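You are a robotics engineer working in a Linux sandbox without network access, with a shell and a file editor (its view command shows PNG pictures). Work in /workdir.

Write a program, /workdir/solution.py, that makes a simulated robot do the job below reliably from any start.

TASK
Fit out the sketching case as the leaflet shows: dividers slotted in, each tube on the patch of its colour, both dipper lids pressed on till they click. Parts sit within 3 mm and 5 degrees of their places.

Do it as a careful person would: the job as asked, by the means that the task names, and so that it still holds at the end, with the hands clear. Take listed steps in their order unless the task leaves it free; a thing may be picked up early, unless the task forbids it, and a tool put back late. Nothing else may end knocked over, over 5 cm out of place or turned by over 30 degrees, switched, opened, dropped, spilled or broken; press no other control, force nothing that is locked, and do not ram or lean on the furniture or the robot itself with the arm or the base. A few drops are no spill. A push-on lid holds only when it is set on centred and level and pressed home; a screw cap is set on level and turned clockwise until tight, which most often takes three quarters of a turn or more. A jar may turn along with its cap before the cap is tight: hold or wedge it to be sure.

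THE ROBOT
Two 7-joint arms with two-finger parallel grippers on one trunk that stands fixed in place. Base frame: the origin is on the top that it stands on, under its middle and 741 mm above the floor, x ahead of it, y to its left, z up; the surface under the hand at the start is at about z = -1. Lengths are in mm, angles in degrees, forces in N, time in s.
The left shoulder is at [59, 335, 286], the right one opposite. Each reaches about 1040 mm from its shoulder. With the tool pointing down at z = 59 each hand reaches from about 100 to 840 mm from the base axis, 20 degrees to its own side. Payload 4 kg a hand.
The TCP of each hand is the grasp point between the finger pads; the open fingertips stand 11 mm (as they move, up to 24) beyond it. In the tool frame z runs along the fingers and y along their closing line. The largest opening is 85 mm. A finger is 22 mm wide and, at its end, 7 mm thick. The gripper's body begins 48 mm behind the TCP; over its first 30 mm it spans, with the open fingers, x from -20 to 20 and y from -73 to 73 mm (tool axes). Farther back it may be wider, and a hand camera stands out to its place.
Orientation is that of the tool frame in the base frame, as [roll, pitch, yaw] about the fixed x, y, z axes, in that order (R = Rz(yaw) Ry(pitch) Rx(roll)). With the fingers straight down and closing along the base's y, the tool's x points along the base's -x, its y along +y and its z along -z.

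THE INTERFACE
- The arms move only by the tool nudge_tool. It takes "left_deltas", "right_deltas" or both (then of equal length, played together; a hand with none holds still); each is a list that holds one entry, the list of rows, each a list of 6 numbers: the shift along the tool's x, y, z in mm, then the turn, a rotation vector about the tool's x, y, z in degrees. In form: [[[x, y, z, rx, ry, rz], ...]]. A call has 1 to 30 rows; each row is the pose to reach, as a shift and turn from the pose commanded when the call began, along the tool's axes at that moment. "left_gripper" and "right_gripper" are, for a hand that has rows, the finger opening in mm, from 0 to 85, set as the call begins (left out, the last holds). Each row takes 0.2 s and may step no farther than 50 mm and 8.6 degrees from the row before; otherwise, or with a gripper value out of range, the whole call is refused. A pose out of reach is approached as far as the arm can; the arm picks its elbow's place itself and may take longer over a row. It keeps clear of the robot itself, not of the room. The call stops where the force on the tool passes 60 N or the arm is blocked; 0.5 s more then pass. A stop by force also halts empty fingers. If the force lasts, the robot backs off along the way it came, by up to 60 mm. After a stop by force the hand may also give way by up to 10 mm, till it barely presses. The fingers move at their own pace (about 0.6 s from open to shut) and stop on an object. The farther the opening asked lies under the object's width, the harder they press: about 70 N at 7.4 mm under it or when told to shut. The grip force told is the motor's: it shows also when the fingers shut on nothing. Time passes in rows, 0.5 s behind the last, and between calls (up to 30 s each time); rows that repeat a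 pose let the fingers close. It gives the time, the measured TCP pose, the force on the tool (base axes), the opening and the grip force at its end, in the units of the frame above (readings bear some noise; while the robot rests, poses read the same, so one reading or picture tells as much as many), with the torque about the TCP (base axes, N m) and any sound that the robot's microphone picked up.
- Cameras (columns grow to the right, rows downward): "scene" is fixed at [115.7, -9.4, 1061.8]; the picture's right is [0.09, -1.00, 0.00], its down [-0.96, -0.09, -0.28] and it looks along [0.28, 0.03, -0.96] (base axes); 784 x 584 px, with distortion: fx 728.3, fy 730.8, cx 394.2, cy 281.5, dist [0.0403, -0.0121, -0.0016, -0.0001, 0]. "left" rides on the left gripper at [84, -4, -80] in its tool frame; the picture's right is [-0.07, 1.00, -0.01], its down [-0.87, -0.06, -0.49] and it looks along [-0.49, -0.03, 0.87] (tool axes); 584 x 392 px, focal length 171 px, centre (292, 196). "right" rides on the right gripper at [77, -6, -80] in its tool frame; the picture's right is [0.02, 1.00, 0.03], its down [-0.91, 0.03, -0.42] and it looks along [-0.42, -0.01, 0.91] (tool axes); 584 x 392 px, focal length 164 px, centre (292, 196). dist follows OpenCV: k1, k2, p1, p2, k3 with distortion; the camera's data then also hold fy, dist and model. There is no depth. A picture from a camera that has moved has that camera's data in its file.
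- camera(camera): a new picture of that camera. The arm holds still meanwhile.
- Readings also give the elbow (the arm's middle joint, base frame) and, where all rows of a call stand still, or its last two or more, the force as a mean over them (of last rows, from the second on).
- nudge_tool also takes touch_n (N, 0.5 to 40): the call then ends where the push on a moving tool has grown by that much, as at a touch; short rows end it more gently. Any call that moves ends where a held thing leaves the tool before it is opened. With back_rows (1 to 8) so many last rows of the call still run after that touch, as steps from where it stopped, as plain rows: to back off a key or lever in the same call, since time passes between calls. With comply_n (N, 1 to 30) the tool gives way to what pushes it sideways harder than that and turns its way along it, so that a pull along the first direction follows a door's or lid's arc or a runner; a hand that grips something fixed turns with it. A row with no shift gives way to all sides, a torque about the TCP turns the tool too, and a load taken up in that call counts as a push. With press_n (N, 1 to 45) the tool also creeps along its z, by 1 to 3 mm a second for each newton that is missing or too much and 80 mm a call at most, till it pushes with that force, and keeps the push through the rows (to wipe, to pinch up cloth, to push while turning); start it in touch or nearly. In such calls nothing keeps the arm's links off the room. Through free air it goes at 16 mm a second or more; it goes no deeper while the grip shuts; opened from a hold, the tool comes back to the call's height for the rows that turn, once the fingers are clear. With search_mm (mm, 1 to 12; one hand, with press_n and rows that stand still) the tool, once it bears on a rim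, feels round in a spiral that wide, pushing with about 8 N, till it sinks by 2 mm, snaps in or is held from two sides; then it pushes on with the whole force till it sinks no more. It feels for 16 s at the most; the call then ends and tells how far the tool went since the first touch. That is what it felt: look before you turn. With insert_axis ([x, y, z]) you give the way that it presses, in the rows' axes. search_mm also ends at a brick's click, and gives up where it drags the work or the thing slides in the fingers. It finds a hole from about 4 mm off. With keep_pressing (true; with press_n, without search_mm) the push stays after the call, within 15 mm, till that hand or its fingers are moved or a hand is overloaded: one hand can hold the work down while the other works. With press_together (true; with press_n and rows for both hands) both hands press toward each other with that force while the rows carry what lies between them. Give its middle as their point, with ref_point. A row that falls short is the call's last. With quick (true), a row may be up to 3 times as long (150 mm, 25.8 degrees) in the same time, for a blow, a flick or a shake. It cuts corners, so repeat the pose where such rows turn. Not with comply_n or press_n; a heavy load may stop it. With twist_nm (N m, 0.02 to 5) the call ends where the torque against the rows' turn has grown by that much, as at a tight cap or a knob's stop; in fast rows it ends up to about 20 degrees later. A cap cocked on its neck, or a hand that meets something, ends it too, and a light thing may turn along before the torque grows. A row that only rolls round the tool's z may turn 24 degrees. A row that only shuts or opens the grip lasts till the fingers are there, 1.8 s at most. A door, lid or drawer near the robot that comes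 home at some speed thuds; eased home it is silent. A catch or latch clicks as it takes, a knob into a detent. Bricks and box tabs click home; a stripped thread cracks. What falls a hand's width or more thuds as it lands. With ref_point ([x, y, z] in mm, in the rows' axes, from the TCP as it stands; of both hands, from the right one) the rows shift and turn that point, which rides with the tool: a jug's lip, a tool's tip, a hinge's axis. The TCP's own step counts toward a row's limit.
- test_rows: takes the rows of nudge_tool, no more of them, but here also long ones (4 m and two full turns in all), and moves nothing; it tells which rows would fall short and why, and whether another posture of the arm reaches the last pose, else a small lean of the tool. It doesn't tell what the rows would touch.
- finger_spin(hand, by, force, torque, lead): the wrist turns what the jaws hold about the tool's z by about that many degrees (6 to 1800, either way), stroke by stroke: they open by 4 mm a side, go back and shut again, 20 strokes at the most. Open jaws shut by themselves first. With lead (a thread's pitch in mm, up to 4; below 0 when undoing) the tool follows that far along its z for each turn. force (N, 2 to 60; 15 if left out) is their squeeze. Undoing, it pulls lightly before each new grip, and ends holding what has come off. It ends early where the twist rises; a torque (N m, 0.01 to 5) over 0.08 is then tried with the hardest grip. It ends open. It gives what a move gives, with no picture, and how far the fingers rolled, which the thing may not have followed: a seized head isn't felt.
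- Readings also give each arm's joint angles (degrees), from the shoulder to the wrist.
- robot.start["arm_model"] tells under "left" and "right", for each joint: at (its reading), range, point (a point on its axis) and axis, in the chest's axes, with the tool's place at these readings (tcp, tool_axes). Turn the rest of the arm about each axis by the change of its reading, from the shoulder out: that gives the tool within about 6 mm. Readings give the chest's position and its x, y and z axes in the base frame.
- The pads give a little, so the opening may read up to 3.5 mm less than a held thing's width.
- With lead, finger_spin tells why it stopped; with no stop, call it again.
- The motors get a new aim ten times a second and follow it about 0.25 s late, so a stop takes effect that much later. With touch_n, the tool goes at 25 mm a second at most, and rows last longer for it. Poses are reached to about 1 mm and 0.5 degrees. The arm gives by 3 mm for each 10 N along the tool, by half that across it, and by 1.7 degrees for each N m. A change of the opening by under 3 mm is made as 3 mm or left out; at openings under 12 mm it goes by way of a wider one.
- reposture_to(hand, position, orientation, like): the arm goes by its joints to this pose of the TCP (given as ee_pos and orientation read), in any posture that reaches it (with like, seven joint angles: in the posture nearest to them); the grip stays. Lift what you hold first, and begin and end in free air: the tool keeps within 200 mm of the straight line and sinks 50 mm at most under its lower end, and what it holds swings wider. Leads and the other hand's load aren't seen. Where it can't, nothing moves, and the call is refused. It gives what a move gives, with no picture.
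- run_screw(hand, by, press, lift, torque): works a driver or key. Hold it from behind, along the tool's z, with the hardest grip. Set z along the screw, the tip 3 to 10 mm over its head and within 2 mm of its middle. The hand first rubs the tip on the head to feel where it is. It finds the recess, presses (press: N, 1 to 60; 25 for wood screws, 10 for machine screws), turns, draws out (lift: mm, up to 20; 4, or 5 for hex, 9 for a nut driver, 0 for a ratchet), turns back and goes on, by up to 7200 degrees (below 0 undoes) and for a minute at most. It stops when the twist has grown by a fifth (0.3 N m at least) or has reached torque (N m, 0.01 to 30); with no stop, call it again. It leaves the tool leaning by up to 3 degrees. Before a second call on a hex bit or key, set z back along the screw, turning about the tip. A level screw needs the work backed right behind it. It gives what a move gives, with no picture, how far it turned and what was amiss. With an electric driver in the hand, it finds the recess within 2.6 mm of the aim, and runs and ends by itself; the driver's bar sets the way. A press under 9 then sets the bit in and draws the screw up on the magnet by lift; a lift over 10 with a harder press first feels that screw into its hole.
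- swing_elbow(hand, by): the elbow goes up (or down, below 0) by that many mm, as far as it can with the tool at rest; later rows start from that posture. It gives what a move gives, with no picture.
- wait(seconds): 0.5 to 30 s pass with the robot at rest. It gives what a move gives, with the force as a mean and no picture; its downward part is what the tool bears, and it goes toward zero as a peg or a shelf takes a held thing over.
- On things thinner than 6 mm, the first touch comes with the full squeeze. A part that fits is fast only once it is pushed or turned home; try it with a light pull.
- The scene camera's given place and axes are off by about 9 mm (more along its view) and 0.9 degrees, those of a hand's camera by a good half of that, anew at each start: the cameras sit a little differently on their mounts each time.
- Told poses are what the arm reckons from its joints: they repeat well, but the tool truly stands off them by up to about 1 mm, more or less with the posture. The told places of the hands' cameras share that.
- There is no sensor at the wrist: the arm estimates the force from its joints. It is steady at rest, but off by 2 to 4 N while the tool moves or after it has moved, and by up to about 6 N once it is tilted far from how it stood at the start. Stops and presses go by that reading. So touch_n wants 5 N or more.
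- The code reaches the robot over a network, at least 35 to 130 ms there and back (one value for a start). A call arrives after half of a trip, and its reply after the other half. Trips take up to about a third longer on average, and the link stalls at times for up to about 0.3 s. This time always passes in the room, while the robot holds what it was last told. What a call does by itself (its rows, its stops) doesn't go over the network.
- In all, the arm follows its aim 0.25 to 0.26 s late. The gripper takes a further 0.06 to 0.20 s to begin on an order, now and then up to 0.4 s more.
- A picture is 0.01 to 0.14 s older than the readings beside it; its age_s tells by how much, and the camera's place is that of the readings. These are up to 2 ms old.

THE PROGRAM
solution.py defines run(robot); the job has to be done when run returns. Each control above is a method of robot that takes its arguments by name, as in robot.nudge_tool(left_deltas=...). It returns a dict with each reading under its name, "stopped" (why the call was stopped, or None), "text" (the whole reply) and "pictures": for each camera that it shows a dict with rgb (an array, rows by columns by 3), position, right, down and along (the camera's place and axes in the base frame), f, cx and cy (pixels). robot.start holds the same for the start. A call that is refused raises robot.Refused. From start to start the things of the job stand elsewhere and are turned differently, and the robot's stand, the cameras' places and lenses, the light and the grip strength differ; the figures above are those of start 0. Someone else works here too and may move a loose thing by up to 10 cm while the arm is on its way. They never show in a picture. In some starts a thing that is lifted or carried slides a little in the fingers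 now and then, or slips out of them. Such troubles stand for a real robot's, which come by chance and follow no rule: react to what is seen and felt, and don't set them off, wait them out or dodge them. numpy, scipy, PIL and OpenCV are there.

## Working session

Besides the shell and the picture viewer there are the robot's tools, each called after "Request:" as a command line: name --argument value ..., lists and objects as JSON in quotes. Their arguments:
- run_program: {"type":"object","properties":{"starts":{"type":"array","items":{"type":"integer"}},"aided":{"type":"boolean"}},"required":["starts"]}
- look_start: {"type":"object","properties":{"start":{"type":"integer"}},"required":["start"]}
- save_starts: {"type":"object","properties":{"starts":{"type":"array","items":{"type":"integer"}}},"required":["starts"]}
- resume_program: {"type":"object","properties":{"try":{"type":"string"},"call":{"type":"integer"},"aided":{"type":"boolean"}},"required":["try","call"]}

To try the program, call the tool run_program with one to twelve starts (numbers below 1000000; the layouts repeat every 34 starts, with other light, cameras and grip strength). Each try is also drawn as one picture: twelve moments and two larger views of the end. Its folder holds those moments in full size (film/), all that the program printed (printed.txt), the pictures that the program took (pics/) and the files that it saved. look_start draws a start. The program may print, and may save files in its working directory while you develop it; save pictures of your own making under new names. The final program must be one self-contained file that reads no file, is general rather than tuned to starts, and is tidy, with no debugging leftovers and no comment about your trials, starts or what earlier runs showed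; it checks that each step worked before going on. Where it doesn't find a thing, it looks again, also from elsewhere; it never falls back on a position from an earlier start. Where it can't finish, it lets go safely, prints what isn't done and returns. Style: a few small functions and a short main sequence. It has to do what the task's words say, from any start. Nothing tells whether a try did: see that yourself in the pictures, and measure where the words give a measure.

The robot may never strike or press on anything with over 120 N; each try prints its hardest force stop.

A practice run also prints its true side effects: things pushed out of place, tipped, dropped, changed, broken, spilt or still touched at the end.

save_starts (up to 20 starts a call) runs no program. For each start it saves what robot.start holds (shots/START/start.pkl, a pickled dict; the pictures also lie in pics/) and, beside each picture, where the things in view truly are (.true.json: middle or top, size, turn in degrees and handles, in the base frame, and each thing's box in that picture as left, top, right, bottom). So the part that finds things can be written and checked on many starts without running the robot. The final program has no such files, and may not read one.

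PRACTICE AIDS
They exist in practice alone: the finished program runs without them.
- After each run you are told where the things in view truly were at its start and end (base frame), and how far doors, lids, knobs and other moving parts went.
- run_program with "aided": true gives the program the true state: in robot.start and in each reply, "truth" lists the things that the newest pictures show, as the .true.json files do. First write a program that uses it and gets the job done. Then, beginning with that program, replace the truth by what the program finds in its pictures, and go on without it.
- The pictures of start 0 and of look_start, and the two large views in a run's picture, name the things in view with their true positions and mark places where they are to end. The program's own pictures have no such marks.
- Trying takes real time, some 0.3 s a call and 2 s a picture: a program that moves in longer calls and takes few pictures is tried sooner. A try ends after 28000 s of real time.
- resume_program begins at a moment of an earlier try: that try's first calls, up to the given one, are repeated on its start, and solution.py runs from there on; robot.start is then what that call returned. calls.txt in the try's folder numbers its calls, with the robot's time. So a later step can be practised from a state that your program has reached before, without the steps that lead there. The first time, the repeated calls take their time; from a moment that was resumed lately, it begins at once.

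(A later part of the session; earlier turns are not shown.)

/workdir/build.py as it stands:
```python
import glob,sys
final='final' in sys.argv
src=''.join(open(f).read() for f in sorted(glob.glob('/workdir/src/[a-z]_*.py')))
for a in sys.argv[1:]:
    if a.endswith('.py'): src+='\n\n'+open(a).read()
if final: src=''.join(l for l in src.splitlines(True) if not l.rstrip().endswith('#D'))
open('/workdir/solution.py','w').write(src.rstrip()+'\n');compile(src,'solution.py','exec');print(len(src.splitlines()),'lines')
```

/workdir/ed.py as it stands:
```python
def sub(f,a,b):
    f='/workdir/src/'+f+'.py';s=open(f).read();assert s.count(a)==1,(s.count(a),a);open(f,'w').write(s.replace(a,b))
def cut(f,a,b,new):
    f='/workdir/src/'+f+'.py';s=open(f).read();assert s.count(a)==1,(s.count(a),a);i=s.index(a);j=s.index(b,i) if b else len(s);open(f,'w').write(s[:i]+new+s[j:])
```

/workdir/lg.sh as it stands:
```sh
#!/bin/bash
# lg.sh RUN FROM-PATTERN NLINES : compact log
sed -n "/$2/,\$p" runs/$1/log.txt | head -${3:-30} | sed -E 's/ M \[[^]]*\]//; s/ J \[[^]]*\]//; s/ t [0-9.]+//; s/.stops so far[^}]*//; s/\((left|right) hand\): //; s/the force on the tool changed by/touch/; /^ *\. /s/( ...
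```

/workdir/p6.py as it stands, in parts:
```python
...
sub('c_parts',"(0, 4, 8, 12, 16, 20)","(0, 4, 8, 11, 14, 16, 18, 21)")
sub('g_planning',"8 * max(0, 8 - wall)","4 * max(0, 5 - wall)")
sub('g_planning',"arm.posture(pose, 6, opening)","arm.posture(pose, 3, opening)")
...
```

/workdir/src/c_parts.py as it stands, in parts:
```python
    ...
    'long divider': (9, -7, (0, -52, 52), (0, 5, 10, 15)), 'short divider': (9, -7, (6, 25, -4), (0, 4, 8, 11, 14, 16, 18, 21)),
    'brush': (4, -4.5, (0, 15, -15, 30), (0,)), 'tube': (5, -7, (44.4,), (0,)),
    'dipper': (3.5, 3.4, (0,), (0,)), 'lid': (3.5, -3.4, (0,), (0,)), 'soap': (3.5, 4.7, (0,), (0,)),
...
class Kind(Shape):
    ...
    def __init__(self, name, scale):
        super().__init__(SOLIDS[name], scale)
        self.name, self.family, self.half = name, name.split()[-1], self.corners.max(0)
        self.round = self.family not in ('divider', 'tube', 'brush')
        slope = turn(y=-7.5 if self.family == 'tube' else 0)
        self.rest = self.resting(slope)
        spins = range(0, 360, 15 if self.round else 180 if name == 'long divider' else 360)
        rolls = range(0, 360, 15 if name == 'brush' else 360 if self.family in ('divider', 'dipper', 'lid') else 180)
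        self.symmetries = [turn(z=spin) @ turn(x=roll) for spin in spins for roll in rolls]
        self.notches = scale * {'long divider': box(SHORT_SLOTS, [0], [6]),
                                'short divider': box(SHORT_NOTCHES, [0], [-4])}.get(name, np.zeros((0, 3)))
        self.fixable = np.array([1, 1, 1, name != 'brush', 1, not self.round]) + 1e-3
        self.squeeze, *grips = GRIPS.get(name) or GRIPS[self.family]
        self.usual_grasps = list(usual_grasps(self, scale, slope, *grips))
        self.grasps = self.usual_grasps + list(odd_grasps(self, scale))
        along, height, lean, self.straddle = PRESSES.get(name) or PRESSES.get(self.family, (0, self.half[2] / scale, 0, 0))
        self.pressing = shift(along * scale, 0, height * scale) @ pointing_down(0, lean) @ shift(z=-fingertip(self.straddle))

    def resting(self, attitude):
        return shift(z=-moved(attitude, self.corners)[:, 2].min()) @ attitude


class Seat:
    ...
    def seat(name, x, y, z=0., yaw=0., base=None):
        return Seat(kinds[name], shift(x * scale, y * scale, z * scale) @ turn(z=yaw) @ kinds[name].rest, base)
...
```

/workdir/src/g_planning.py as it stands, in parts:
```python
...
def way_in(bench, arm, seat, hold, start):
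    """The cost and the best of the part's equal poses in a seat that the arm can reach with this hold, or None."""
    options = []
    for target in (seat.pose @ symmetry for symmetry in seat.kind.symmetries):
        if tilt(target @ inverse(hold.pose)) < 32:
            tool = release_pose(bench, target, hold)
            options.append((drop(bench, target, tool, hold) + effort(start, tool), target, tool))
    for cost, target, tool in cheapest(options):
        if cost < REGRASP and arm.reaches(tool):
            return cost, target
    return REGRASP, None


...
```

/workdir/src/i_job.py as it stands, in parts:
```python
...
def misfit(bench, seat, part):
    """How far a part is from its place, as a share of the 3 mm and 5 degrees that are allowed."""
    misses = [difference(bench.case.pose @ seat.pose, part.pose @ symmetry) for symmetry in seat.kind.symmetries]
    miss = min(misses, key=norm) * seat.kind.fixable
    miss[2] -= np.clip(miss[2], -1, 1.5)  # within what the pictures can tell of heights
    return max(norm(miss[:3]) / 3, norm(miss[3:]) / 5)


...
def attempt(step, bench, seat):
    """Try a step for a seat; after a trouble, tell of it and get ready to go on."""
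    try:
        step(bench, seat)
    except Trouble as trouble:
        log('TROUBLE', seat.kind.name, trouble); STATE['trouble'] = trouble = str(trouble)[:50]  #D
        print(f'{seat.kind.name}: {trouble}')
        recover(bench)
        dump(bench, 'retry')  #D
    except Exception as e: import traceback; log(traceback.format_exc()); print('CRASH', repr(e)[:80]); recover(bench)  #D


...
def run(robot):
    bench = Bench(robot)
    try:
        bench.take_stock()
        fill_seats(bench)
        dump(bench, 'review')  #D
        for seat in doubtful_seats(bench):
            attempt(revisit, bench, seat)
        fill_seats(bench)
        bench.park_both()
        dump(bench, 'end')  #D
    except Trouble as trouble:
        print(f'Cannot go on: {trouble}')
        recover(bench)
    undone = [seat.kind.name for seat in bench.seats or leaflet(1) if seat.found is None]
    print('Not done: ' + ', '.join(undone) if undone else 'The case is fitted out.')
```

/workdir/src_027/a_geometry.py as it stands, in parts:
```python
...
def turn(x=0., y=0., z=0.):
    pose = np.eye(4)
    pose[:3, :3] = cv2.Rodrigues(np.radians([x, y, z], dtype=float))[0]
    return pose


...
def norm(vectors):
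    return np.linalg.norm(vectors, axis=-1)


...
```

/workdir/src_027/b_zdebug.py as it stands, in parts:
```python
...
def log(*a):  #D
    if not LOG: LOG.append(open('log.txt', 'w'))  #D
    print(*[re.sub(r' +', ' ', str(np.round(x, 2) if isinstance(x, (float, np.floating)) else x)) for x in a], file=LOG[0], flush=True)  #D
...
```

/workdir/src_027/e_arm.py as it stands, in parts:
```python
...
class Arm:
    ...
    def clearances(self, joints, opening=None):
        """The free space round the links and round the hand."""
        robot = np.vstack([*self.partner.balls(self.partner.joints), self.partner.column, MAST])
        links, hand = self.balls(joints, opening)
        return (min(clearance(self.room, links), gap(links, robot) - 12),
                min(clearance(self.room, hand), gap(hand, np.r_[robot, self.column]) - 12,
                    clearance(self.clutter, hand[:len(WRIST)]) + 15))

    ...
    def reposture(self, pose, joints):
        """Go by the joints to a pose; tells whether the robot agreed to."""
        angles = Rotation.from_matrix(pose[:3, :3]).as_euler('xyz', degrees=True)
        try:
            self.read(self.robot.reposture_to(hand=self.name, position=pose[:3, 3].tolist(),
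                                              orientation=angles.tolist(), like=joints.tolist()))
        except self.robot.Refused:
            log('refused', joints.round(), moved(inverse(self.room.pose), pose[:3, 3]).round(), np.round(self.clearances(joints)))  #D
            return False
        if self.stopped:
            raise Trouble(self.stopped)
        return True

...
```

```bash
cd /workdir && cat > p9.py <<'E'
from ed import *
sub('c_parts',"'tube': (5, -7, (44.4,), (0,)),","'tube': (5, -7, (44.4,), (6,)),")
sub('c_parts',"""        self.rest = self.resting(slope)
""","""        self.rest, self.list = self.resting(slope), 6 * (self.family == 'tube')  # a tube lists to either side
""")
sub('g_planning',"""    for target in (seat.pose @ symmetry for symmetry in seat.kind.symmetries):
        if tilt""","""    for roll, symmetry in itertools.product({seat.kind.list, -seat.kind.list}, seat.kind.symmetries):
        target = seat.pose @ turn(x=roll) @ symmetry
        if tilt""")
sub('i_job',"""    return max(norm(miss[:3]) / 3""","""    miss[3] -= np.clip(miss[3], -2 * seat.kind.list, 2 * seat.kind.list)
    return max(norm(miss[:3]) / 3""")
E
python3 p9.py; sed -i 's/\.list\b/.heel/g; s/a tube lists to either side/a tube heels over to either side/' src/c_parts.py src/g_planning.py src/i_job.py; grep -n "heel" src/*.py | cut -c1-150; python3 sum.py 028 3000 | sed -E 's/[0-9]+ [a-z]+ tube (it does not sit as it should|neither hand can take it);? ?//g; s/The case is fitted out/OK/' | cut -c1-330
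```

```text
src/c_parts.py:147:        self.rest, self.heel = self.resting(slope), 6 * (self.family == 'tube')  # a tube heels over to either side
src/g_planning.py:68:    for roll, symmetry in itertools.product({seat.kind.heel, -seat.kind.heel}, seat.kind.symmetries):
src/i_job.py:21:    miss[3] -= np.clip(miss[3], -2 * seat.kind.heel, 2 * seat.kind.heel)
start68 | OK. | call 1164 cpu 364.19 MB 332 | 
start75 | OK. | call 1676 cpu 506.68 MB 396 | 912 lid it is no longer there; 
start84 | Not done: white tube | None | 75 long divider SLIP; 113 2nd; 1220 lid it is no longer there; 
start85 | OK. | call 1140 cpu 235.85 MB 327 | 
start86 | OK. | call 1278 cpu 251.52 MB 329 | 
start87 | Not done: green tube, blue tube, red tube, yellow tube, dipp | None | 223 2nd; 295 green tube SLIP; 
start90 | OK. | call 1468 cpu 302.53 MB 375 | 222 2nd; 822 lid it is no longer there; 930 2nd; 
start93 | OK. | call 1753 cpu 592.28 MB 377 | 1033 tape it is not in the fingers; 
start95 | OK. | call 1557 cpu 612.61 MB 323 | 251 2nd; 260 2nd; 903 yellow tube it lies otherwise than it did; 
start97 | OK. | call 1562 cpu 516.33 MB 348 | 136 short divider SLIP; 397 blue tube the arm has no free way there; 1152 2nd; 1267 soap SLIP; 1413 brush SLIP
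start98 | OK. | call 1088 cpu 192.41 MB 330 | 
start101 | Not done: yellow tube, dipper, dipper, lid, lid, soap, tape, | None | 160 short divider SLIP; 458 yellow tube SLIP; 
```

```bash
cd /workdir && for s in 75 84 90; do grep -B1 -A22 "TROUBLE lid" runs/028_start$s/log.txt | grep "^seen\|^examined" | cut -c1-150; done; ./lg.sh 028_start97 " \. 388 " 22 150; ./lg.sh 028_start93 " \. 1024 " 20 150
```

```text
seen lid [-172.7 -182.3 -8.4] yaw -0.2 tilt [ 1.7 -3.1] support 0.02 moved [ 1.71 3.47 -9.12 1.41 -2.93 -0.11] [0.02 0.02] last 0.1 3
examined [-24.5 52.5 20. ] [919, 921, 923, 925] lid [-25.3 55.3 27.3] yaw 5.9 tilt [151. 13.1] support 0.32 None
seen lid [-172.9 -191.6 0.5] yaw -0.0 tilt [-0.1 -0.1] support 0.51 moved [-0.26 0.23 0.44 -0.22 -0.3 -0. ] [0.51 0.53] last 0.0 3
examined [-114.5 -193.5 7. ] [1228, 1230, 1232, 1234] lid [-121.4 -188.8 0.4] yaw -158.6 tilt [-0.1 -0.3] support 0.68 None
seen lid [ -90. -182.2 0.3] yaw -0.0 tilt [-0. 0.] support 0.23 moved [-0.61 -0.34 -1.27 -0.46 0.43 0. ] [0.23 0.2 ] last 0.0 3
examined [ -15.5 -202.5 33. ] [829, 831, 833, 835] lid [ -19.6 -214.5 20.3] yaw 23.0 tilt [79.2 33.7] support 0.16 None
 . 388 l [-173.7 -362.8 27.5] az 80.9 [-2.2 -4.5] F [ 1.1 -0.9 -1.6] w 15.7 58.1  
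gripped blue tube 0.63 58.1
 . 389 l [-174.2 -362.6 42.4] az 80.9 [-2.3 -4.4] F [ 0.6 0.9 -0.9] w 15.7 57.3  
 . 390 l [-173.4 -363.2 98.3] az 81.0 [-2.1 -4.1] F [ 1.7 -1.8 -2.2] w 15.7 57.5  
 . 391 picture
hold [-0.59 0.38 0.24 -0.01 0.96 -0.13] 0.45 slid [-0.52 0.33 0.02 0.04 2.33 -0.21] 0.42 w 0.63 57.5
truehold blue tube [-0.29 0.49 -3.18] tilt 8 9.93
refused [ 55. 59. 1. 43. 10. 69. 128.] [ 56. -185. 115.] [115. 130.]
refused [ 64. 67. -14. 20. 21. 87. -11.] [ -57. -298. 154.] [116. 77.]
 . 392 l [-173.4 -363.2 98.2] az 81.0 [-2.1 -4.1] F [ 1.9 -1.7 -2.1] w 15.7 57.5  
refused [ 55. 57. 1. 31. 10. 83. 130.] [ 56. -185. 205.] [114. 194.]
refused [ 60. 59. 14. 44. -3. 68. 133.] [ 56. -185. 115.] [121. 130.]
refused [66. 67. -8. 21. 15. 87. -9.] [ -64. -299. 149.] [110. 79.]
 . 393 l [-173.4 -363.2 98.2] az 81.0 [-2.1 -4.1] F [ 1.8 -1.8 -2.2] w 15.7 57.4  
refused [ 58. 57. 14. 32. -2. 82. 134.] [ 56. -185. 205.] [118. 194.]
refused [ 50. 61. -17. 43. 27. 71. 121.] [ 56. -185. 115.] [109. 130.]
refused [ 62. 67. -23. 20. 29. 88. -13.] [ -50. -293. 155.] [119. 79.]
 . 394 l [-173.4 -363.2 98.2] az 81.0 [-2.1 -4.1] F [ 1.8 -1.7 -2.1] w 15.7 57.3  
refused [ 51. 58. -17. 31. 25. 84. 126.] [ 56. -185. 205.] [109. 193.]
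refused [ 40. 45. 1. 74. 9. 50. 141.] [ 94. -1. 115.] [ 84. 124.]
refused [ 57. 58. -14. 38. 20. 78. -5.] [ -13. -239. 164.] [116. 120.]
 . 395 l [-173.4 -363.2 98.2] az 81.0 [-2.1 -4.1] F [ 1.9 -1.8 -2.2] w 15.7 57.5  
 . 1024 picture
 . 1025 r [-148.7 -271.8 89.0] az 14.8 [0. 0.] F [0.1 1.7 0.2] w 58.9 0.0  
 . 1026 picture
seen tape [-148.5 -271.1 5.7] yaw -0.0 tilt [0.2 0. ] support 0.72 moved [ 0.22 0.45 -0.46 0.21 0.33 -0. ] [0.72 0.72] last 0.72 3
 . 1027 r [-148.6 -271.1 69.5] az 15.3 [ 0.3 -0.3] F [ 0.7 2.2 -1. ] w 58.9 0.0  
 . 1028 r [-148.9 -271.5 34.3] az 14.9 [ 0.1 -0.0] F [-0.5 2. 0.4] w 58.9 0.0  
 . 1029 r [-148.9 -271.4 34.3] az 14.9 [ 0.1 -0.0] F [-0.4 2. 0.3] w 38.9 0.8  
 . 1030 r [-148.9 -271.4 34.3] az 14.9 [ 0.1 -0.0] F [-0.5 1.9 0.4] w 34.0 0.2  
gripped tape -8.05 0.2
 . 1031 r [-148.7 -270.8 49.3] az 14.9 [ 0.1 -0.0] F [ 0.5 1.5 -1.2] w 34.0 0.1  
 . 1032 r [-148.7 -271.7 91.7] az 14.9 [ 0.1 -0.0] F [-0.1 1.8 -1. ] w 34.0 0.1  
 . 1033 picture
hold [ 0.02 -0. 0.01 0. -0. -0. ] 0.0 slid [ 9.29 -0. -0.2 0. -19.92 0. ] 0.01 w -8.05 0.1
TROUBLE tape it is not in the fingers
==== retry call 1033 cpu 283.98 MB 328
 . 1034 r [ 0.0 -499.5 340.2] az 0.1 [-0. -0.] F [-0.1 2.2 -1.5] w 34.0 0.0  
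 . 1035 picture
 . 1036 picture
changes [192.]
 . 1037 r [ 0.0 -499.5 340.1] az 0.1 [-0. -0.] F [-0.2 2.1 -1.6] w 85.3 0.1  
```

```bash
cd /workdir && grep -n -i "refus" runs/028_start97/calls.txt | head -3 | cut -c1-420; grep " \. 390 " runs/028_start97/log.txt | cut -c1-220; grep -c "^refused" runs/02[2-8]*/log.txt | grep -v ":0" | sed 's/runs\///; s/\/log.txt//' | tr '\n' ' ';  ./lg.sh 028_start97 "==== blue" 90 150 | grep -v "^refused\|picture" | grep "^plan\|^seen\|TROU\|\. 39[789]\|\. 40[0-3]"; sed -n '392,396p' runs/028_start97/calls.txt | cut -c1-330
```

```text
 . 390 l t 657.2 [-173.46 -363.25 98.37] az 81.08 [-2.16 -4.12] F [ 1.7 -1.8 -2.2] M [ 0.11 -0.09 -0.06] w 15.7 57.5 J [ 73 76 -30 10 32 92 -153]  
022_start10:1 022_start5:1 025_start0:25 025_start9:4 027_start24:1 028_start84:2 028_start85:1 028_start97:28 028_start98:2 plan right 27.99 30.94 tilt 9.49
plan left 6.31 31.07 tilt 5.52
seen blue tube [-164.4 -318. 3.7] yaw -99.5 tilt [-9.5 -3.1] support 0.71 moved [ 0.15 1.09 0.74 -0.93 -0.56 0.2 ] [0.71 0.76] last 0.72 3
 . 397 l [-173.4 -363.2 98.2] az 81.0 [-2.1 -4.1] F [ 1.8 -1.9 -2.1] w 15.7 57.5  
TROUBLE blue tube the arm has no free way there
 . 399 l [-241.0 106.8 98.2] az 89.9 [-1.3 0. ] F [ 0.7 0.5 -1.5] w 15.7 57.4  
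 . 400 l [-241.8 106.7 15.8] az 90.1 [-1.7 -0.0] F [ 3. -0.9 -2.7] w 15.7 57.3  
 . 401 l [-241.7 107.4 15.8] az 90.1 [-1.6 -0. ] F [ 2.7 -1.3 -4.1] w 31.9 0.2  
 . 402 l [-241.1 107.4 84.7] az 90.1 [-1.7 -0.1] F [ 1.3 -0.7 -1.8] w 31.6 0.1  
 . 403 l [ 0.4 314.8 339.8] az 0.2 [-0.3 -0.1] F [ 1.3 -2. -1.7] w 31.6 0.1  
plan left 6.15 31.07 tilt 6.26
seen blue tube [-241.7 154.4 -8.2] yaw -90.7 tilt [-8.7 -7. ] support 0.75 moved [-0.1 0.05 0.04 0.8 -0.2 0.04] [0.75 0.75] last 0.72 3
392 658.7 s reposture_to
393 659.9 s reposture_to
394 661.1 s reposture_to
395 662.2 s reposture_to
396 663.3 s reposture_to
```

```bash
cd /workdir && python3 - <<'E'
from ed import *
sub('e_arm',"np.round(self.clearances(joints)))  #D","np.round(self.clearances(joints)), str(__import__('sys').exc_info()[1])[:200])  #D")
sub('i_job',"        print(f'{seat.kind.name}: {trouble}')\n","        print = lambda *a: None  #D\n        print(f'{seat.kind.name}: {trouble}')\n")
sub('i_job',"log(traceback.format_exc()); print('CRASH', repr(e)[:80])","log(traceback.format_exc()); __import__('builtins').print('CRASH', repr(e)[:80])")
E
python3 build.py && python3 -c "import solution" && cat t15.py | head -30
```

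```text
1936 lines
from lib import *
from multiprocessing import Pool
def one(r):
    b=replay(r);armed(moment(b,min(b.S['moments'])));line=[];t=time.time()
    for seat in b.seats:
        try:
            for a in sorted(b.arms,key=lambda a:a.pose[2,3]): b.park(a)
            part,arm,(cost,g,tool,op)=choose(b,seat)
            arm.opening=op;h=hover_pose(b,tool);n=len(side_views(arm,part.position,h));arm.travel(h,2);b.loose.remove(part)
            arm.held=g.hold;arm.move(above(b,tool,g.hold,55));T=way_in(b,arm,seat,g.hold,tool)[1];st=T is None
            if st: arm.travel(above(b,spare_place(b,arm),g.hold,50))
            else: carry(b,arm,seat)
            arm.held=None
            if cost>25 or st or n==0 or arm is not b.arms_for(part.position)[0]: line.append('%s%s%d%s%s t%d'%(seat.kind.name[:3],arm.name[0].upper(),cost,'*'*(2-n),'S'*st,tilt(tool)))
        except Trouble as e:
            line.append(seat.kind.name+':'+str(e))
            for a in b.arms: a.held=None
        seat.found=seat.pose
    print(r,*line,'%.0fs'%(time.time()-t),len(b.hist),sep='  ',flush=True)
def latest():
    R={}
    for f in sorted(glob.glob('/workdir/runs/*/state.pkl')):
        r=f.split('/')[-2]
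        if r>'016' and r.split('start')[1].isdigit(): R[int(r.split('start')[1])%34]=r
    return R
if __name__=='__main__':
    R=latest();Pool(2).map(one,[R[int(a)] for a in sys.argv[1:] or sorted(R)],1)
```

```bash
cd /workdir && timeout 570 python3 t15.py | sed 's/_start/\//' | cut -c1-200
```

```text
022/1  greL7 t9  12s  98
028/68  whiR32 t24  dipL3 t0  lidL3 t22  18s  107
022/2  bluR30 t20  dipL3* t0  dipL3* t0  lidL0 t0  18s  109
019/3  greR79 t24  15s  112
023/4  bluR27 t17  11s  103
022/5  tapR30 t12  19s  100
023/6  bluR27 t17  dipL3 t0  spoL32* t5  23s  101
028/75  whiR25 t21  bluL7 t8  12s  100
027/9  bluL29 t23  15s  101
018/8  redL25 t0  16s  104
023/11  bluL8* t4  lidL0 t0  16s  112
022/10  bluL34* t29  yelL6 t5  dipL3 t0  soaL5 t0  bruL28* t45  25s  114
022/12  bluR30 t18  tapL5 t0  16s  107
027/13  bluL8 t4  tapR31 t13  spoL7 t0  28s  104
022/14  whiR31 t11  bluR25 t20  dipL3* t0  spoL7 t0  23s  104
022/15  greL6* t5  bluL7 t5  dipL3 t0  18s  106
028/84  bluR26 t10  yelL7* t1  lidL0 t0  spoL7 t0  24s  99
028/85  bluL25* t19  lidL0 t0  19s  97
028/86  bluL7 t12  lidL20 t11  14s  103
022/20  whiL8 t6  dipL4 t1  14s  98
028/87  lidL71 t14  28s  99
022/21  greR60S t8  bluL7 t12  spoR34 t30  21s  104
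028/90  greR26 t14  bluR25 t14  yelL12 t6  14s  104
027/24  yelR27 t16  dipL19 t17  16s  101
022/23  bluL27* t9  spoL7 t0  19s  109
019/26  bluR31 t8  13s  103
028/93  bluL28 t11  13s  101
028/95  yelL7* t1  lidL0 t0  14s  98
027/28  bluL27 t1  14s  101
028/98  greL9 t12  yelL26 t15  13s  104
028/97  lidL11 t9  13s  102
028/101  bluR32 t30  lidL0 t0  15s  102
022/32  bluL28 t15  redR57S t8  lidL0 t0  lidL0* t0  tapL5* t0  23s  104
```

Request:
run_program --starts '[99,70,82,88,89,91,100,73,77,78,83,71]' --aided true

```text
start 99: the program ran to its end; ended at 1397 s after 807 calls; force stops 0; side effects: none; picture: runs/029_start99/film.png
truly, at the start (base frame, mm): long divider middle [505.0, 149.0, 24.0], turned 176.0 degrees; long divider middle [507.0, 185.0, 24.0], turned 176.0 degrees; short divider middle [509.0, 225.0, 24.0], turned -4.0 degrees; short divider middle [512.0, 263.0, 24.0], turned -4.0 degrees; short divider middle [514.0, 302.0, 24.0], turned -4.0 degrees; short divider middle [517.0, 341.0, 24.0], turned -4.0 degrees; yellow gouache tube middle [508.0, -330.0, 17.0], turned -4.0 degrees; red gouache tube middle [340.0, -344.0, 17.0], turned 4.0 degrees; blue gouache tube middle [229.0, -352.0, 6.0], turned -2.0 degrees; green gouache tube middle [415.0, -342.0, 17.0], turned 138.0 degrees; white gouache tube middle [597.0, -377.0, 17.0], turned -103.0 degrees; water dipper middle [324.0, -263.0, 21.0], turned 27.0 degrees; travel brush middle [364.0, 280.0, 19.0], turned 86.0 degrees; water dipper middle [544.0, -200.0, 21.0], turned -65.0 degrees; travel brush middle [315.0, 283.0, 19.0], turned -94.0 degrees; round sponge middle [284.0, -14.0, 18.0]
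truly, at the end (base frame, mm): long divider middle [466.0, -19.0, 22.0], turned -94.0 degrees; long divider middle [413.0, -16.0, 22.0], turned -94.0 degrees; short divider middle [485.0, -98.0, 22.0], turned -4.0 degrees; short divider middle [489.0, -46.0, 22.0], turned -3.0 degrees; short divider middle [492.0, 5.0, 22.0], turned -4.0 degrees; short divider middle [495.0, 57.0, 22.0], turned -4.0 degrees; yellow gouache tube middle [525.0, 80.0, 23.0], turned -96.0 degrees; red gouache tube middle [522.0, 30.0, 23.0], turned -94.0 degrees; blue gouache tube middle [519.0, -23.0, 23.0], turned -93.0 degrees; green gouache tube middle [517.0, -74.0, 23.0], turned -95.0 degrees; white gouache tube middle [511.0, -125.0, 23.0], turned -94.0 degrees; water dipper middle [442.0, 35.0, 26.0], turned 27.0 degrees; travel brush middle [394.0, -14.0, 30.0], turned -94.0 degrees; water dipper middle [446.0, 87.0, 26.0], turned -49.0 degrees; travel brush middle [373.0, -12.0, 30.0], turned -94.0 degrees; round sponge middle [439.0, -19.0, 24.0]
The case is fitted out.

start 70: the program ran to its end; ended at 1551 s after 896 calls; force stops 0; side effects: none; picture: runs/029_start70/film.png
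truly, at the start (base frame, mm): long divider middle [470.0, 179.0, 29.0], turned -5.0 degrees; long divider middle [473.0, 216.0, 29.0], turned 175.0 degrees; short divider middle [477.0, 257.0, 29.0], turned -5.0 degrees; short divider middle [480.0, 298.0, 29.0], turned -5.0 degrees; short divider middle [484.0, 338.0, 29.0], turned -5.0 degrees; short divider middle [487.0, 378.0, 29.0], turned -5.0 degrees; yellow gouache tube middle [295.0, -334.0, 22.0], turned -10.0 degrees; red gouache tube middle [596.0, -354.0, 17.0], turned 112.0 degrees; blue gouache tube middle [233.0, -321.0, 22.0], turned 144.0 degrees; green gouache tube middle [463.0, -328.0, 22.0], turned -135.0 degrees; white gouache tube middle [380.0, -349.0, 22.0], turned 48.0 degrees; water dipper middle [202.0, -305.0, 26.0], turned -73.0 degrees; travel brush middle [326.0, 318.0, 24.0], turned 85.0 degrees; water dipper middle [213.0, -246.0, 26.0], turned -18.0 degrees; travel brush middle [275.0, 322.0, 24.0], turned 85.0 degrees; round sponge middle [527.0, -262.0, 23.0]
truly, at the end (base frame, mm): long divider middle [426.0, 4.0, 27.0], turned -95.0 degrees; long divider middle [370.0, 9.0, 27.0], turned -95.0 degrees; short divider middle [444.0, -79.0, 27.0], turned -5.0 degrees; short divider middle [448.0, -25.0, 27.0], turned -5.0 degrees; short divider middle [453.0, 29.0, 27.0], turned -5.0 degrees; short divider middle [458.0, 82.0, 27.0], turned -5.0 degrees; yellow gouache tube middle [492.0, 109.0, 28.0], turned -96.0 degrees; red gouache tube middle [487.0, 54.0, 28.0], turned -95.0 degrees; blue gouache tube middle [482.0, 0.0, 28.0], turned -96.0 degrees; green gouache tube middle [477.0, -54.0, 28.0], turned -96.0 degrees; white gouache tube middle [473.0, -108.0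, 28.0], turned -96.0 degrees; water dipper middle [403.0, 60.0, 32.0], turned -68.0 degrees; travel brush middle [351.0, 10.0, 35.0], turned -95.0 degrees; water dipper middle [409.0, 114.0, 32.0], turned -14.0 degrees; travel brush middle [329.0, 13.0, 36.0], turned -95.0 degrees; round sponge middle [399.0, 7.0, 29.0]
The case is fitted out.

start 82: the program ran to its end; ended at 1218 s after 771 calls; force stops 0; side effects: none; picture: runs/029_start82/film.png
truly, at the start (base frame, mm): long divider middle [440.0, 143.0, 28.0], turned 174.0 degrees; long divider middle [444.0, 178.0, 28.0], turned 174.0 degrees; short divider middle [449.0, 217.0, 28.0], turned 174.0 degrees; short divider middle [453.0, 255.0, 28.0], turned 174.0 degrees; short divider middle [457.0, 292.0, 28.0], turned 174.0 degrees; short divider middle [461.0, 330.0, 28.0], turned -6.0 degrees; yellow gouache tube middle [437.0, -336.0, 22.0], turned -12.0 degrees; red gouache tube middle [519.0, -363.0, 22.0], turned 57.0 degrees; blue gouache tube middle [173.0, -391.0, 11.0], turned -124.0 degrees; green gouache tube middle [328.0, -325.0, 22.0], turned 163.0 degrees; white gouache tube middle [160.0, -193.0, 12.0], turned 9.0 degrees; water dipper middle [552.0, 19.0, 25.0], turned 153.0 degrees; travel brush middle [309.0, 278.0, 23.0], turned 84.0 degrees; water dipper middle [213.0, -303.0, 25.0], turned -178.0 degrees; travel brush middle [261.0, 283.0, 23.0], turned 84.0 degrees; round sponge middle [277.0, -333.0, 23.0]
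truly, at the end (base frame, mm): long divider middle [395.0, -19.0, 26.0], turned -96.0 degrees; long divider middle [343.0, -13.0, 26.0], turned -96.0 degrees; short divider middle [410.0, -98.0, 26.0], turned -6.0 degrees; short divider middle [415.0, -47.0, 26.0], turned -6.0 degrees; short divider middle [421.0, 3.0, 26.0], turned -6.0 degrees; short divider middle [427.0, 53.0, 26.0], turned -6.0 degrees; yellow gouache tube middle [459.0, 77.0, 27.0], turned -98.0 degrees; red gouache tube middle [452.0, 23.0, 27.0], turned -98.0 degrees; blue gouache tube middle [447.0, -24.0, 27.0], turned -97.0 degrees; green gouache tube middle [442.0, -76.0, 27.0], turned -97.0 degrees; white gouache tube middle [436.0, -125.0, 27.0], turned -97.0 degrees; water dipper middle [381.0, 85.0, 30.0], turned 122.0 degrees; travel brush middle [324.0, -10.0, 34.0], turned -96.0 degrees; water dipper middle [374.0, 33.0, 30.0], turned -179.0 degrees; travel brush middle [304.0, -9.0, 34.0], turned -96.0 degrees; round sponge middle [369.0, -16.0, 28.0]
The case is fitted out.

start 88: the program ran to its end; ended at 1637 s after 934 calls; force stops 0; side effects: none; picture: runs/029_start88/film.png
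truly, at the start (base frame, mm): long divider middle [496.0, 165.0, 26.0], turned 175.0 degrees; long divider middle [499.0, 202.0, 26.0], turned 175.0 degrees; short divider middle [502.0, 244.0, 26.0], turned 175.0 degrees; short divider middle [505.0, 284.0, 26.0], turned -5.0 degrees; short divider middle [509.0, 325.0, 26.0], turned 175.0 degrees; short divider middle [512.0, 365.0, 26.0], turned 175.0 degrees; yellow gouache tube middle [556.0, -344.0, 19.0], turned -15.0 degrees; red gouache tube middle [401.0, -354.0, 19.0], turned -151.0 degrees; blue gouache tube middle [326.0, -317.0, 19.0], turned -19.0 degrees; green gouache tube middle [465.0, -363.0, 19.0], turned -156.0 degrees; white gouache tube middle [231.0, -302.0, 19.0], turned 77.0 degrees; water dipper middle [529.0, -239.0, 23.0], turned 146.0 degrees; travel brush middle [351.0, 304.0, 21.0], turned 85.0 degrees; water dipper middle [232.0, -231.0, 23.0], turned -70.0 degrees; travel brush middle [299.0, 308.0, 21.0], turned -95.0 degrees; round sponge middle [442.0, -204.0, 20.0]
truly, at the end (base frame, mm): long divider middle [451.0, -10.0, 24.0], turned -94.0 degrees; long divider middle [396.0, -6.0, 24.0], turned -94.0 degrees; short divider middle [471.0, -94.0, 24.0], turned -5.0 degrees; short divider middle [475.0, -39.0, 24.0], turned -4.0 degrees; short divider middle [479.0, 15.0, 24.0], turned -4.0 degrees; short divider middle [483.0, 69.0, 24.0], turned -4.0 degrees; yellow gouache tube middle [516.0, 92.0, 25.0], turned -92.0 degrees; red gouache tube middle [511.0, 40.0, 25.0], turned -95.0 degrees; blue gouache tube middle [509.0, -15.0, 18.0], turned 86.0 degrees; green gouache tube middle [504.0, -69.0, 25.0], turned -92.0 degrees; white gouache tube middle [499.0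, -124.0, 25.0], turned -96.0 degrees; water dipper middle [431.0, 100.0, 29.0], turned -154.0 degrees; travel brush middle [376.0, -4.0, 32.0], turned -94.0 degrees; water dipper middle [429.0, 47.0, 29.0], turned -77.0 degrees; travel brush middle [355.0, -2.0, 32.0], turned -94.0 degrees; round sponge middle [424.0, -9.0, 26.0]
The case is fitted out.

start 89: the program ran to its end; ended at 1604 s after 770 calls; force stops 0; side effects: sb yellow on the floor; picture: runs/029_start89/film.png
truly, at the start (base frame, mm): long divider middle [490.0, 187.0, 24.0], turned 178.0 degrees; long divider middle [491.0, 222.0, 24.0], turned 178.0 degrees; short divider middle [492.0, 261.0, 24.0], turned 178.0 degrees; short divider middle [493.0, 299.0, 24.0], turned -2.0 degrees; short divider middle [494.0, 337.0, 24.0], turned 178.0 degrees; short divider middle [495.0, 375.0, 24.0], turned 178.0 degrees; yellow gouache tube middle [512.0, -371.0, 7.0], turned -74.0 degrees; red gouache tube middle [633.0, -319.0, 13.0], turned 68.0 degrees; blue gouache tube middle [237.0, -253.0, 13.0], turned -78.0 degrees; green gouache tube middle [632.0, -239.0, 13.0], turned -93.0 degrees; white gouache tube middle [397.0, -319.0, 18.0], turned -149.0 degrees; water dipper middle [572.0, -185.0, 21.0], turned 143.0 degrees; travel brush middle [348.0, 309.0, 19.0], turned -92.0 degrees; water dipper middle [535.0, -230.0, 21.0], turned 35.0 degrees; travel brush middle [299.0, 311.0, 19.0], turned 88.0 degrees; round sponge middle [247.0, -351.0, 14.0]
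truly, at the end (base frame, mm): long divider middle [450.0, 23.0, 22.0], turned -90.0 degrees; long divider middle [398.0, 23.0, 22.0], turned 90.0 degrees; short divider middle [473.0, -54.0, 22.0], turned 0.0 degrees; short divider middle [474.0, -3.0, 22.0], turned 0.0 degrees; short divider middle [473.0, 48.0, 22.0], turned 0.0 degrees; short divider middle [474.0, 99.0, 22.0], turned -1.0 degrees; red gouache tube middle [502.0, 72.0, 23.0], turned -90.0 degrees; blue gouache tube middle [504.0, 21.0, 23.0], turned -90.0 degrees; green gouache tube middle [503.0, -27.0, 16.0], turned 91.0 degrees; white gouache tube middle [501.0, -79.0, 23.0], turned -89.0 degrees; water dipper middle [572.0, -185.0, 21.0], turned 143.0 degrees; travel brush middle [348.0, 309.0, 19.0], turned -92.0 degrees; water dipper middle [535.0, -230.0, 21.0], turned 35.0 degrees; travel brush middle [299.0, 311.0, 19.0], turned 88.0 degrees; round sponge middle [247.0, -351.0, 14.0]; low-tack tape roll middle [319.0, -153.0, 17.0], turned -13.0 degrees
Cannot go on: given up
Not done: yellow tube, dipper, dipper, lid, lid, soap, tape, sponge, brush, brush

start 91: the program ran to its end; ended at 1238 s after 757 calls; force stops 0; side effects: none; picture: runs/029_start91/film.png
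truly, at the start (base frame, mm): long divider middle [452.0, 242.0, 22.0], turned -175.0 degrees; long divider middle [449.0, 278.0, 22.0], turned -175.0 degrees; short divider middle [445.0, 317.0, 22.0], turned 5.0 degrees; short divider middle [442.0, 356.0, 22.0], turned -175.0 degrees; short divider middle [439.0, 394.0, 22.0], turned -175.0 degrees; short divider middle [435.0, 433.0, 22.0], turned -175.0 degrees; yellow gouache tube middle [530.0, -269.0, 16.0], turned 160.0 degrees; red gouache tube middle [655.0, -278.0, 10.0], turned 137.0 degrees; blue gouache tube middle [250.0, -301.0, 5.0], turned 177.0 degrees; green gouache tube middle [438.0, -261.0, 16.0], turned -11.0 degrees; white gouache tube middle [305.0, -124.0, 16.0], turned -152.0 degrees; water dipper middle [493.0, -115.0, 19.0], turned 3.0 degrees; travel brush middle [294.0, 350.0, 17.0], turned 95.0 degrees; water dipper middle [644.0, -169.0, 8.0], turned -2.0 degrees; travel brush middle [245.0, 346.0, 17.0], turned -85.0 degrees; round sponge middle [276.0, -202.0, 17.0]
truly, at the end (base frame, mm): long divider middle [438.0, 71.0, 20.0], turned 95.0 degrees; long divider middle [386.0, 67.0, 20.0], turned -85.0 degrees; short divider middle [469.0, -4.0, 20.0], turned 5.0 degrees; short divider middle [465.0, 47.0, 20.0], turned 4.0 degrees; short divider middle [460.0, 99.0, 20.0], turned 5.0 degrees; short divider middle [456.0, 151.0, 20.0], turned 5.0 degrees; yellow gouache tube middle [482.0, 180.0, 21.0], turned -85.0 degrees; red gouache tube middle [487.0, 127.0, 21.0], turned -84.0 degrees; blue gouache tube middle [492.0, 76.0, 21.0], turned -85.0 degrees; green gouache tube middle [497.0, 24.0, 21.0], turned -85.0 degrees; white gouache tube middle [501.0, -28.0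, 21.0], turned -85.0 degrees; water dipper middle [403.0, 173.0, 25.0], turned 51.0 degrees; travel brush middle [367.0, 66.0, 28.0], turned -85.0 degrees; water dipper middle [407.0, 121.0, 25.0], turned 44.0 degrees; travel brush middle [346.0, 64.0, 28.0], turned -85.0 degrees; round sponge middle [411.0, 69.0, 22.0]
The case is fitted out.

start 100: the program ran to its end; ended at 1501 s after 808 calls; force stops 0; side effects: none; picture: runs/029_start100/film.png
truly, at the start (base frame, mm): long divider middle [441.0, 175.0, 28.0], turned 179.0 degrees; long divider middle [441.0, 212.0, 28.0], turned 179.0 degrees; short divider middle [442.0, 254.0, 28.0], turned 179.0 degrees; short divider middle [443.0, 294.0, 28.0], turned 179.0 degrees; short divider middle [444.0, 334.0, 28.0], turned 179.0 degrees; short divider middle [446.0, 375.0, 28.0], turned 179.0 degrees; yellow gouache tube middle [314.0, -316.0, 21.0], turned 177.0 degrees; red gouache tube middle [635.0, -308.0, 9.0], turned -40.0 degrees; blue gouache tube middle [182.0, -159.0, 9.0], turned -180.0 degrees; green gouache tube middle [630.0, -371.0, 9.0], turned 118.0 degrees; white gouache tube middle [393.0, -329.0, 21.0], turned -175.0 degrees; water dipper middle [427.0, -197.0, 25.0], turned 150.0 degrees; travel brush middle [289.0, 305.0, 23.0], turned 89.0 degrees; water dipper middle [461.0, -276.0, 25.0], turned -80.0 degrees; travel brush middle [238.0, 306.0, 23.0], turned 89.0 degrees; round sponge middle [369.0, -248.0, 22.0]
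truly, at the end (base frame, mm): long divider middle [407.0, -1.0, 26.0], turned -91.0 degrees; long divider middle [352.0, 0.0, 26.0], turned -91.0 degrees; short divider middle [431.0, -83.0, 26.0], turned -1.0 degrees; short divider middle [432.0, -28.0, 26.0], turned -1.0 degrees; short divider middle [433.0, 26.0, 26.0], turned -2.0 degrees; short divider middle [434.0, 79.0, 26.0], turned -2.0 degrees; yellow gouache tube middle [465.0, 106.0, 27.0], turned -92.0 degrees; red gouache tube middle [465.0, 51.0, 27.0], turned -92.0 degrees; blue gouache tube middle [463.0, -3.0, 27.0], turned -91.0 degrees; green gouache tube middle [461.0, -57.0, 27.0], turned -90.0 degrees; white gouache tube middle [461.0, -110.0, 27.0], turned -90.0 degrees; water dipper middle [382.0, 108.0, 31.0], turned -179.0 degrees; travel brush middle [332.0, 1.0, 34.0], turned -91.0 degrees; water dipper middle [382.0, 53.0, 31.0], turned -79.0 degrees; travel brush middle [311.0, 2.0, 34.0], turned -91.0 degrees; round sponge middle [379.0, -1.0, 28.0]
The case is fitted out.

start 73: the program ran to its end; ended at 1304 s after 794 calls; force stops 0; side effects: none; picture: runs/029_start73/film.png
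truly, at the start (base frame, mm): long divider middle [439.0, 235.0, 23.0], turned -174.0 degrees; long divider middle [435.0, 272.0, 23.0], turned -174.0 degrees; short divider middle [431.0, 314.0, 23.0], turned -174.0 degrees; short divider middle [427.0, 354.0, 23.0], turned 6.0 degrees; short divider middle [423.0, 395.0, 23.0], turned 6.0 degrees; short divider middle [419.0, 435.0, 23.0], turned -174.0 degrees; yellow gouache tube middle [525.0, -273.0, 16.0], turned 44.0 degrees; red gouache tube middle [643.0, -209.0, 11.0], turned 161.0 degrees; blue gouache tube middle [386.0, -296.0, 16.0], turned -1.0 degrees; green gouache tube middle [311.0, -300.0, 16.0], turned 163.0 degrees; white gouache tube middle [456.0, -274.0, 16.0], turned 179.0 degrees; water dipper middle [292.0, -195.0, 20.0], turned 75.0 degrees; travel brush middle [271.0, 346.0, 18.0], turned 96.0 degrees; water dipper middle [606.0, -299.0, 20.0], turned -6.0 degrees; travel brush middle [220.0, 341.0, 18.0], turned 96.0 degrees; round sponge middle [542.0, -125.0, 17.0]
truly, at the end (base frame, mm): long divider middle [427.0, 55.0, 21.0], turned -84.0 degrees; long divider middle [372.0, 49.0, 21.0], turned 96.0 degrees; short divider middle [460.0, -24.0, 21.0], turned 6.0 degrees; short divider middle [456.0, 30.0, 21.0], turned 6.0 degrees; short divider middle [449.0, 84.0, 21.0], turned 6.0 degrees; short divider middle [444.0, 138.0, 21.0], turned 5.0 degrees; yellow gouache tube middle [473.0, 168.0, 22.0], turned -84.0 degrees; red gouache tube middle [478.0, 113.0, 22.0], turned -83.0 degrees; blue gouache tube middle [484.0, 59.0, 15.0], turned 91.0 degrees; green gouache tube middle [489.0, 4.0, 22.0], turned -83.0 degrees; white gouache tube middle [493.0, -49.0, 22.0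], turned -87.0 degrees; water dipper middle [388.0, 159.0, 26.0], turned 120.0 degrees; travel brush middle [352.0, 49.0, 30.0], turned -84.0 degrees; water dipper middle [395.0, 105.0, 26.0], turned -7.0 degrees; travel brush middle [330.0, 45.0, 30.0], turned -84.0 degrees; round sponge middle [399.0, 51.0, 23.0]
The case is fitted out.

start 77: the program ran to its end; ended at 1499 s after 873 calls; force stops 0; side effects: none; picture: runs/029_start77/film.png
truly, at the start (base frame, mm): long divider middle [496.0, 198.0, 25.0], turned 2.0 degrees; long divider middle [495.0, 234.0, 25.0], turned -178.0 degrees; short divider middle [493.0, 274.0, 25.0], turned -178.0 degrees; short divider middle [484.0, 305.0, 25.0], turned -172.0 degrees; short divider middle [491.0, 351.0, 25.0], turned 2.0 degrees; short divider middle [489.0, 390.0, 25.0], turned 2.0 degrees; yellow gouache tube middle [467.0, -321.0, 18.0], turned 157.0 degrees; red gouache tube middle [536.0, -293.0, 18.0], turned -5.0 degrees; blue gouache tube middle [275.0, -334.0, 8.0], turned 9.0 degrees; green gouache tube middle [629.0, -299.0, 18.0], turned -15.0 degrees; white gouache tube middle [409.0, -294.0, 18.0], turned 156.0 degrees; water dipper middle [642.0, -193.0, 21.0], turned -70.0 degrees; travel brush middle [343.0, 314.0, 19.0], turned 92.0 degrees; water dipper middle [541.0, -196.0, 21.0], turned 59.0 degrees; travel brush middle [294.0, 312.0, 19.0], turned 92.0 degrees; round sponge middle [485.0, -209.0, 19.0]
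truly, at the end (base frame, mm): long divider middle [475.0, 27.0, 23.0], turned -88.0 degrees; long divider middle [422.0, 25.0, 23.0], turned 92.0 degrees; short divider middle [503.0, -49.0, 23.0], turned 3.0 degrees; short divider middle [500.0, 2.0, 23.0], turned 3.0 degrees; short divider middle [498.0, 55.0, 23.0], turned 3.0 degrees; short divider middle [496.0, 106.0, 23.0], turned 3.0 degrees; yellow gouache tube middle [524.0, 134.0, 24.0], turned -88.0 degrees; red gouache tube middle [526.0, 82.0, 24.0], turned -86.0 degrees; blue gouache tube middle [530.0, 29.0, 24.0], turned -87.0 degrees; green gouache tube middle [532.0, -23.0, 24.0], turned -86.0 degrees; white gouache tube middle [533.0, -73.0, 24.0], turned -88.0 degrees; water dipper middle [447.0, 77.0, 27.0], turned -36.0 degrees; travel brush middle [403.0, 27.0, 30.0], turned -88.0 degrees; water dipper middle [445.0, 130.0, 27.0], turned 121.0 degrees; travel brush middle [383.0, 24.0, 31.0], turned -88.0 degrees; round sponge middle [448.0, 27.0, 25.0]
The case is fitted out.

start 78: the program ran to its end; ended at 1306 s after 738 calls; force stops 0; side effects: none; picture: runs/029_start78/film.png
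truly, at the start (base frame, mm): long divider middle [338.0, 224.0, 23.0], turned -179.0 degrees; long divider middle [358.0, 272.0, 22.0], turned -180.0 degrees; short divider middle [352.0, 305.0, 26.0], turned 4.0 degrees; short divider middle [349.0, 344.0, 26.0], turned -176.0 degrees; short divider middle [346.0, 382.0, 26.0], turned -176.0 degrees; short divider middle [344.0, 421.0, 26.0], turned 4.0 degrees; yellow gouache tube middle [254.0, -271.0, 19.0], turned -67.0 degrees; red gouache tube middle [552.0, -314.0, 8.0], turned -8.0 degrees; blue gouache tube middle [146.0, -293.0, 8.0], turned -17.0 degrees; green gouache tube middle [366.0, -257.0, 19.0], turned -36.0 degrees; white gouache tube middle [424.0, -245.0, 19.0], turned -27.0 degrees; water dipper middle [244.0, -189.0, 22.0], turned -9.0 degrees; travel brush middle [201.0, 340.0, 20.0], turned 94.0 degrees; water dipper middle [470.0, -106.0, 22.0], turned -164.0 degrees; travel brush middle [153.0, 336.0, 20.0], turned 94.0 degrees; round sponge middle [159.0, 87.0, 20.0]
truly, at the end (base frame, mm): long divider middle [342.0, 60.0, 24.0], turned 94.0 degrees; long divider middle [289.0, 56.0, 24.0], turned 94.0 degrees; short divider middle [371.0, -16.0, 24.0], turned 4.0 degrees; short divider middle [367.0, 35.0, 24.0], turned 4.0 degrees; short divider middle [364.0, 87.0, 24.0], turned 4.0 degrees; short divider middle [361.0, 139.0, 24.0], turned 4.0 degrees; yellow gouache tube middle [387.0, 168.0, 25.0], turned -87.0 degrees; red gouache tube middle [392.0, 114.0, 25.0], turned -86.0 degrees; blue gouache tube middle [396.0, 63.0, 25.0], turned -87.0 degrees; green gouache tube middle [399.0, 10.0, 25.0], turned -87.0 degrees; white gouache tube middle [404.0, -40.0, 25.0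], turned -84.0 degrees; water dipper middle [313.0, 110.0, 28.0], turned 8.0 degrees; travel brush middle [271.0, 55.0, 31.0], turned -86.0 degrees; water dipper middle [310.0, 161.0, 28.0], turned -149.0 degrees; travel brush middle [250.0, 54.0, 31.0], turned -86.0 degrees; round sponge middle [316.0, 57.0, 25.0]
The case is fitted out.

start 83: the program ran to its end; ended at 1469 s after 880 calls; force stops 0; side effects: none; picture: runs/029_start83/film.png
truly, at the start (base frame, mm): long divider middle [391.0, 187.0, 23.0], turned 0.0 degrees; long divider middle [391.0, 225.0, 23.0], turned -180.0 degrees; short divider middle [391.0, 267.0, 23.0], turned 0.0 degrees; short divider middle [391.0, 308.0, 23.0], turned -180.0 degrees; short divider middle [391.0, 348.0, 23.0], turned -180.0 degrees; short divider middle [390.0, 389.0, 23.0], turned -180.0 degrees; yellow gouache tube middle [437.0, -328.0, 16.0], turned 84.0 degrees; red gouache tube middle [339.0, -317.0, 16.0], turned 20.0 degrees; blue gouache tube middle [177.0, -226.0, 16.0], turned 33.0 degrees; green gouache tube middle [207.0, -310.0, 16.0], turned -30.0 degrees; white gouache tube middle [283.0, -358.0, 16.0], turned 179.0 degrees; water dipper middle [184.0, -117.0, 19.0], turned 44.0 degrees; travel brush middle [235.0, 314.0, 17.0], turned 90.0 degrees; water dipper middle [398.0, -209.0, 19.0], turned -79.0 degrees; travel brush middle [183.0, 314.0, 18.0], turned -90.0 degrees; round sponge middle [503.0, -173.0, 17.0]
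truly, at the end (base frame, mm): long divider middle [363.0, 8.0, 21.0], turned -90.0 degrees; long divider middle [308.0, 8.0, 21.0], turned 90.0 degrees; short divider middle [389.0, -73.0, 21.0], turned 0.0 degrees; short divider middle [389.0, -19.0, 21.0], turned 0.0 degrees; short divider middle [388.0, 35.0, 21.0], turned 0.0 degrees; short divider middle [389.0, 90.0, 21.0], turned 0.0 degrees; yellow gouache tube middle [419.0, 119.0, 22.0], turned -91.0 degrees; red gouache tube middle [420.0, 63.0, 22.0], turned -92.0 degrees; blue gouache tube middle [420.0, 9.0, 22.0], turned -91.0 degrees; green gouache tube middle [420.0, -47.0, 22.0], turned -90.0 degrees; white gouache tube middle [419.0, -102.0, 22.0], turned -91.0 degrees; water dipper middle [335.0, 62.0, 25.0], turned 41.0 degrees; travel brush middle [287.0, 9.0, 29.0], turned -90.0 degrees; water dipper middle [335.0, 116.0, 25.0], turned -49.0 degrees; travel brush middle [266.0, 8.0, 29.0], turned -90.0 degrees; round sponge middle [336.0, 8.0, 23.0]
The case is fitted out.

start 71: the program ran to its end; ended at 1335 s after 774 calls; force stops 0; side effects: none; picture: runs/029_start71/film.png
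truly, at the start (base frame, mm): long divider middle [456.0, 259.0, 26.0], turned 6.0 degrees; long divider middle [451.0, 295.0, 26.0], turned -174.0 degrees; short divider middle [447.0, 336.0, 26.0], turned 6.0 degrees; short divider middle [442.0, 376.0, 26.0], turned -174.0 degrees; short divider middle [438.0, 416.0, 26.0], turned 6.0 degrees; short divider middle [433.0, 455.0, 26.0], turned -174.0 degrees; yellow gouache tube middle [471.0, -255.0, 20.0], turned 6.0 degrees; red gouache tube middle [282.0, -254.0, 20.0], turned -77.0 degrees; blue gouache tube middle [524.0, -251.0, 20.0], turned 23.0 degrees; green gouache tube middle [628.0, -240.0, 20.0], turned -6.0 degrees; white gouache tube middle [398.0, -264.0, 20.0], turned 6.0 degrees; water dipper middle [348.0, -174.0, 23.0], turned -24.0 degrees; travel brush middle [289.0, 366.0, 21.0], turned 96.0 degrees; water dipper middle [572.0, -145.0, 23.0], turned 80.0 degrees; travel brush middle [239.0, 360.0, 21.0], turned 96.0 degrees; round sponge middle [461.0, -148.0, 21.0]
truly, at the end (base frame, mm): long divider middle [447.0, 81.0, 25.0], turned -84.0 degrees; long divider middle [393.0, 75.0, 25.0], turned 96.0 degrees; short divider middle [481.0, 4.0, 25.0], turned 6.0 degrees; short divider middle [475.0, 57.0, 25.0], turned 6.0 degrees; short divider middle [469.0, 110.0, 25.0], turned 7.0 degrees; short divider middle [463.0, 163.0, 25.0], turned 6.0 degrees; yellow gouache tube middle [490.0, 195.0, 25.0], turned -82.0 degrees; red gouache tube middle [498.0, 140.0, 25.0], turned -82.0 degrees; blue gouache tube middle [502.0, 87.0, 25.0], turned -83.0 degrees; green gouache tube middle [507.0, 34.0, 25.0], turned -85.0 degrees; white gouache tube middle [512.0, -21.0, 25.0],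 turned -83.0 degrees; water dipper middle [408.0, 185.0, 29.0], turned 1.0 degrees; travel brush middle [373.0, 74.0, 33.0], turned -84.0 degrees; water dipper middle [415.0, 131.0, 29.0], turned 95.0 degrees; travel brush middle [352.0, 70.0, 33.0], turned -84.0 degrees; round sponge middle [421.0, 79.0, 26.0]
The case is fitted out.
```

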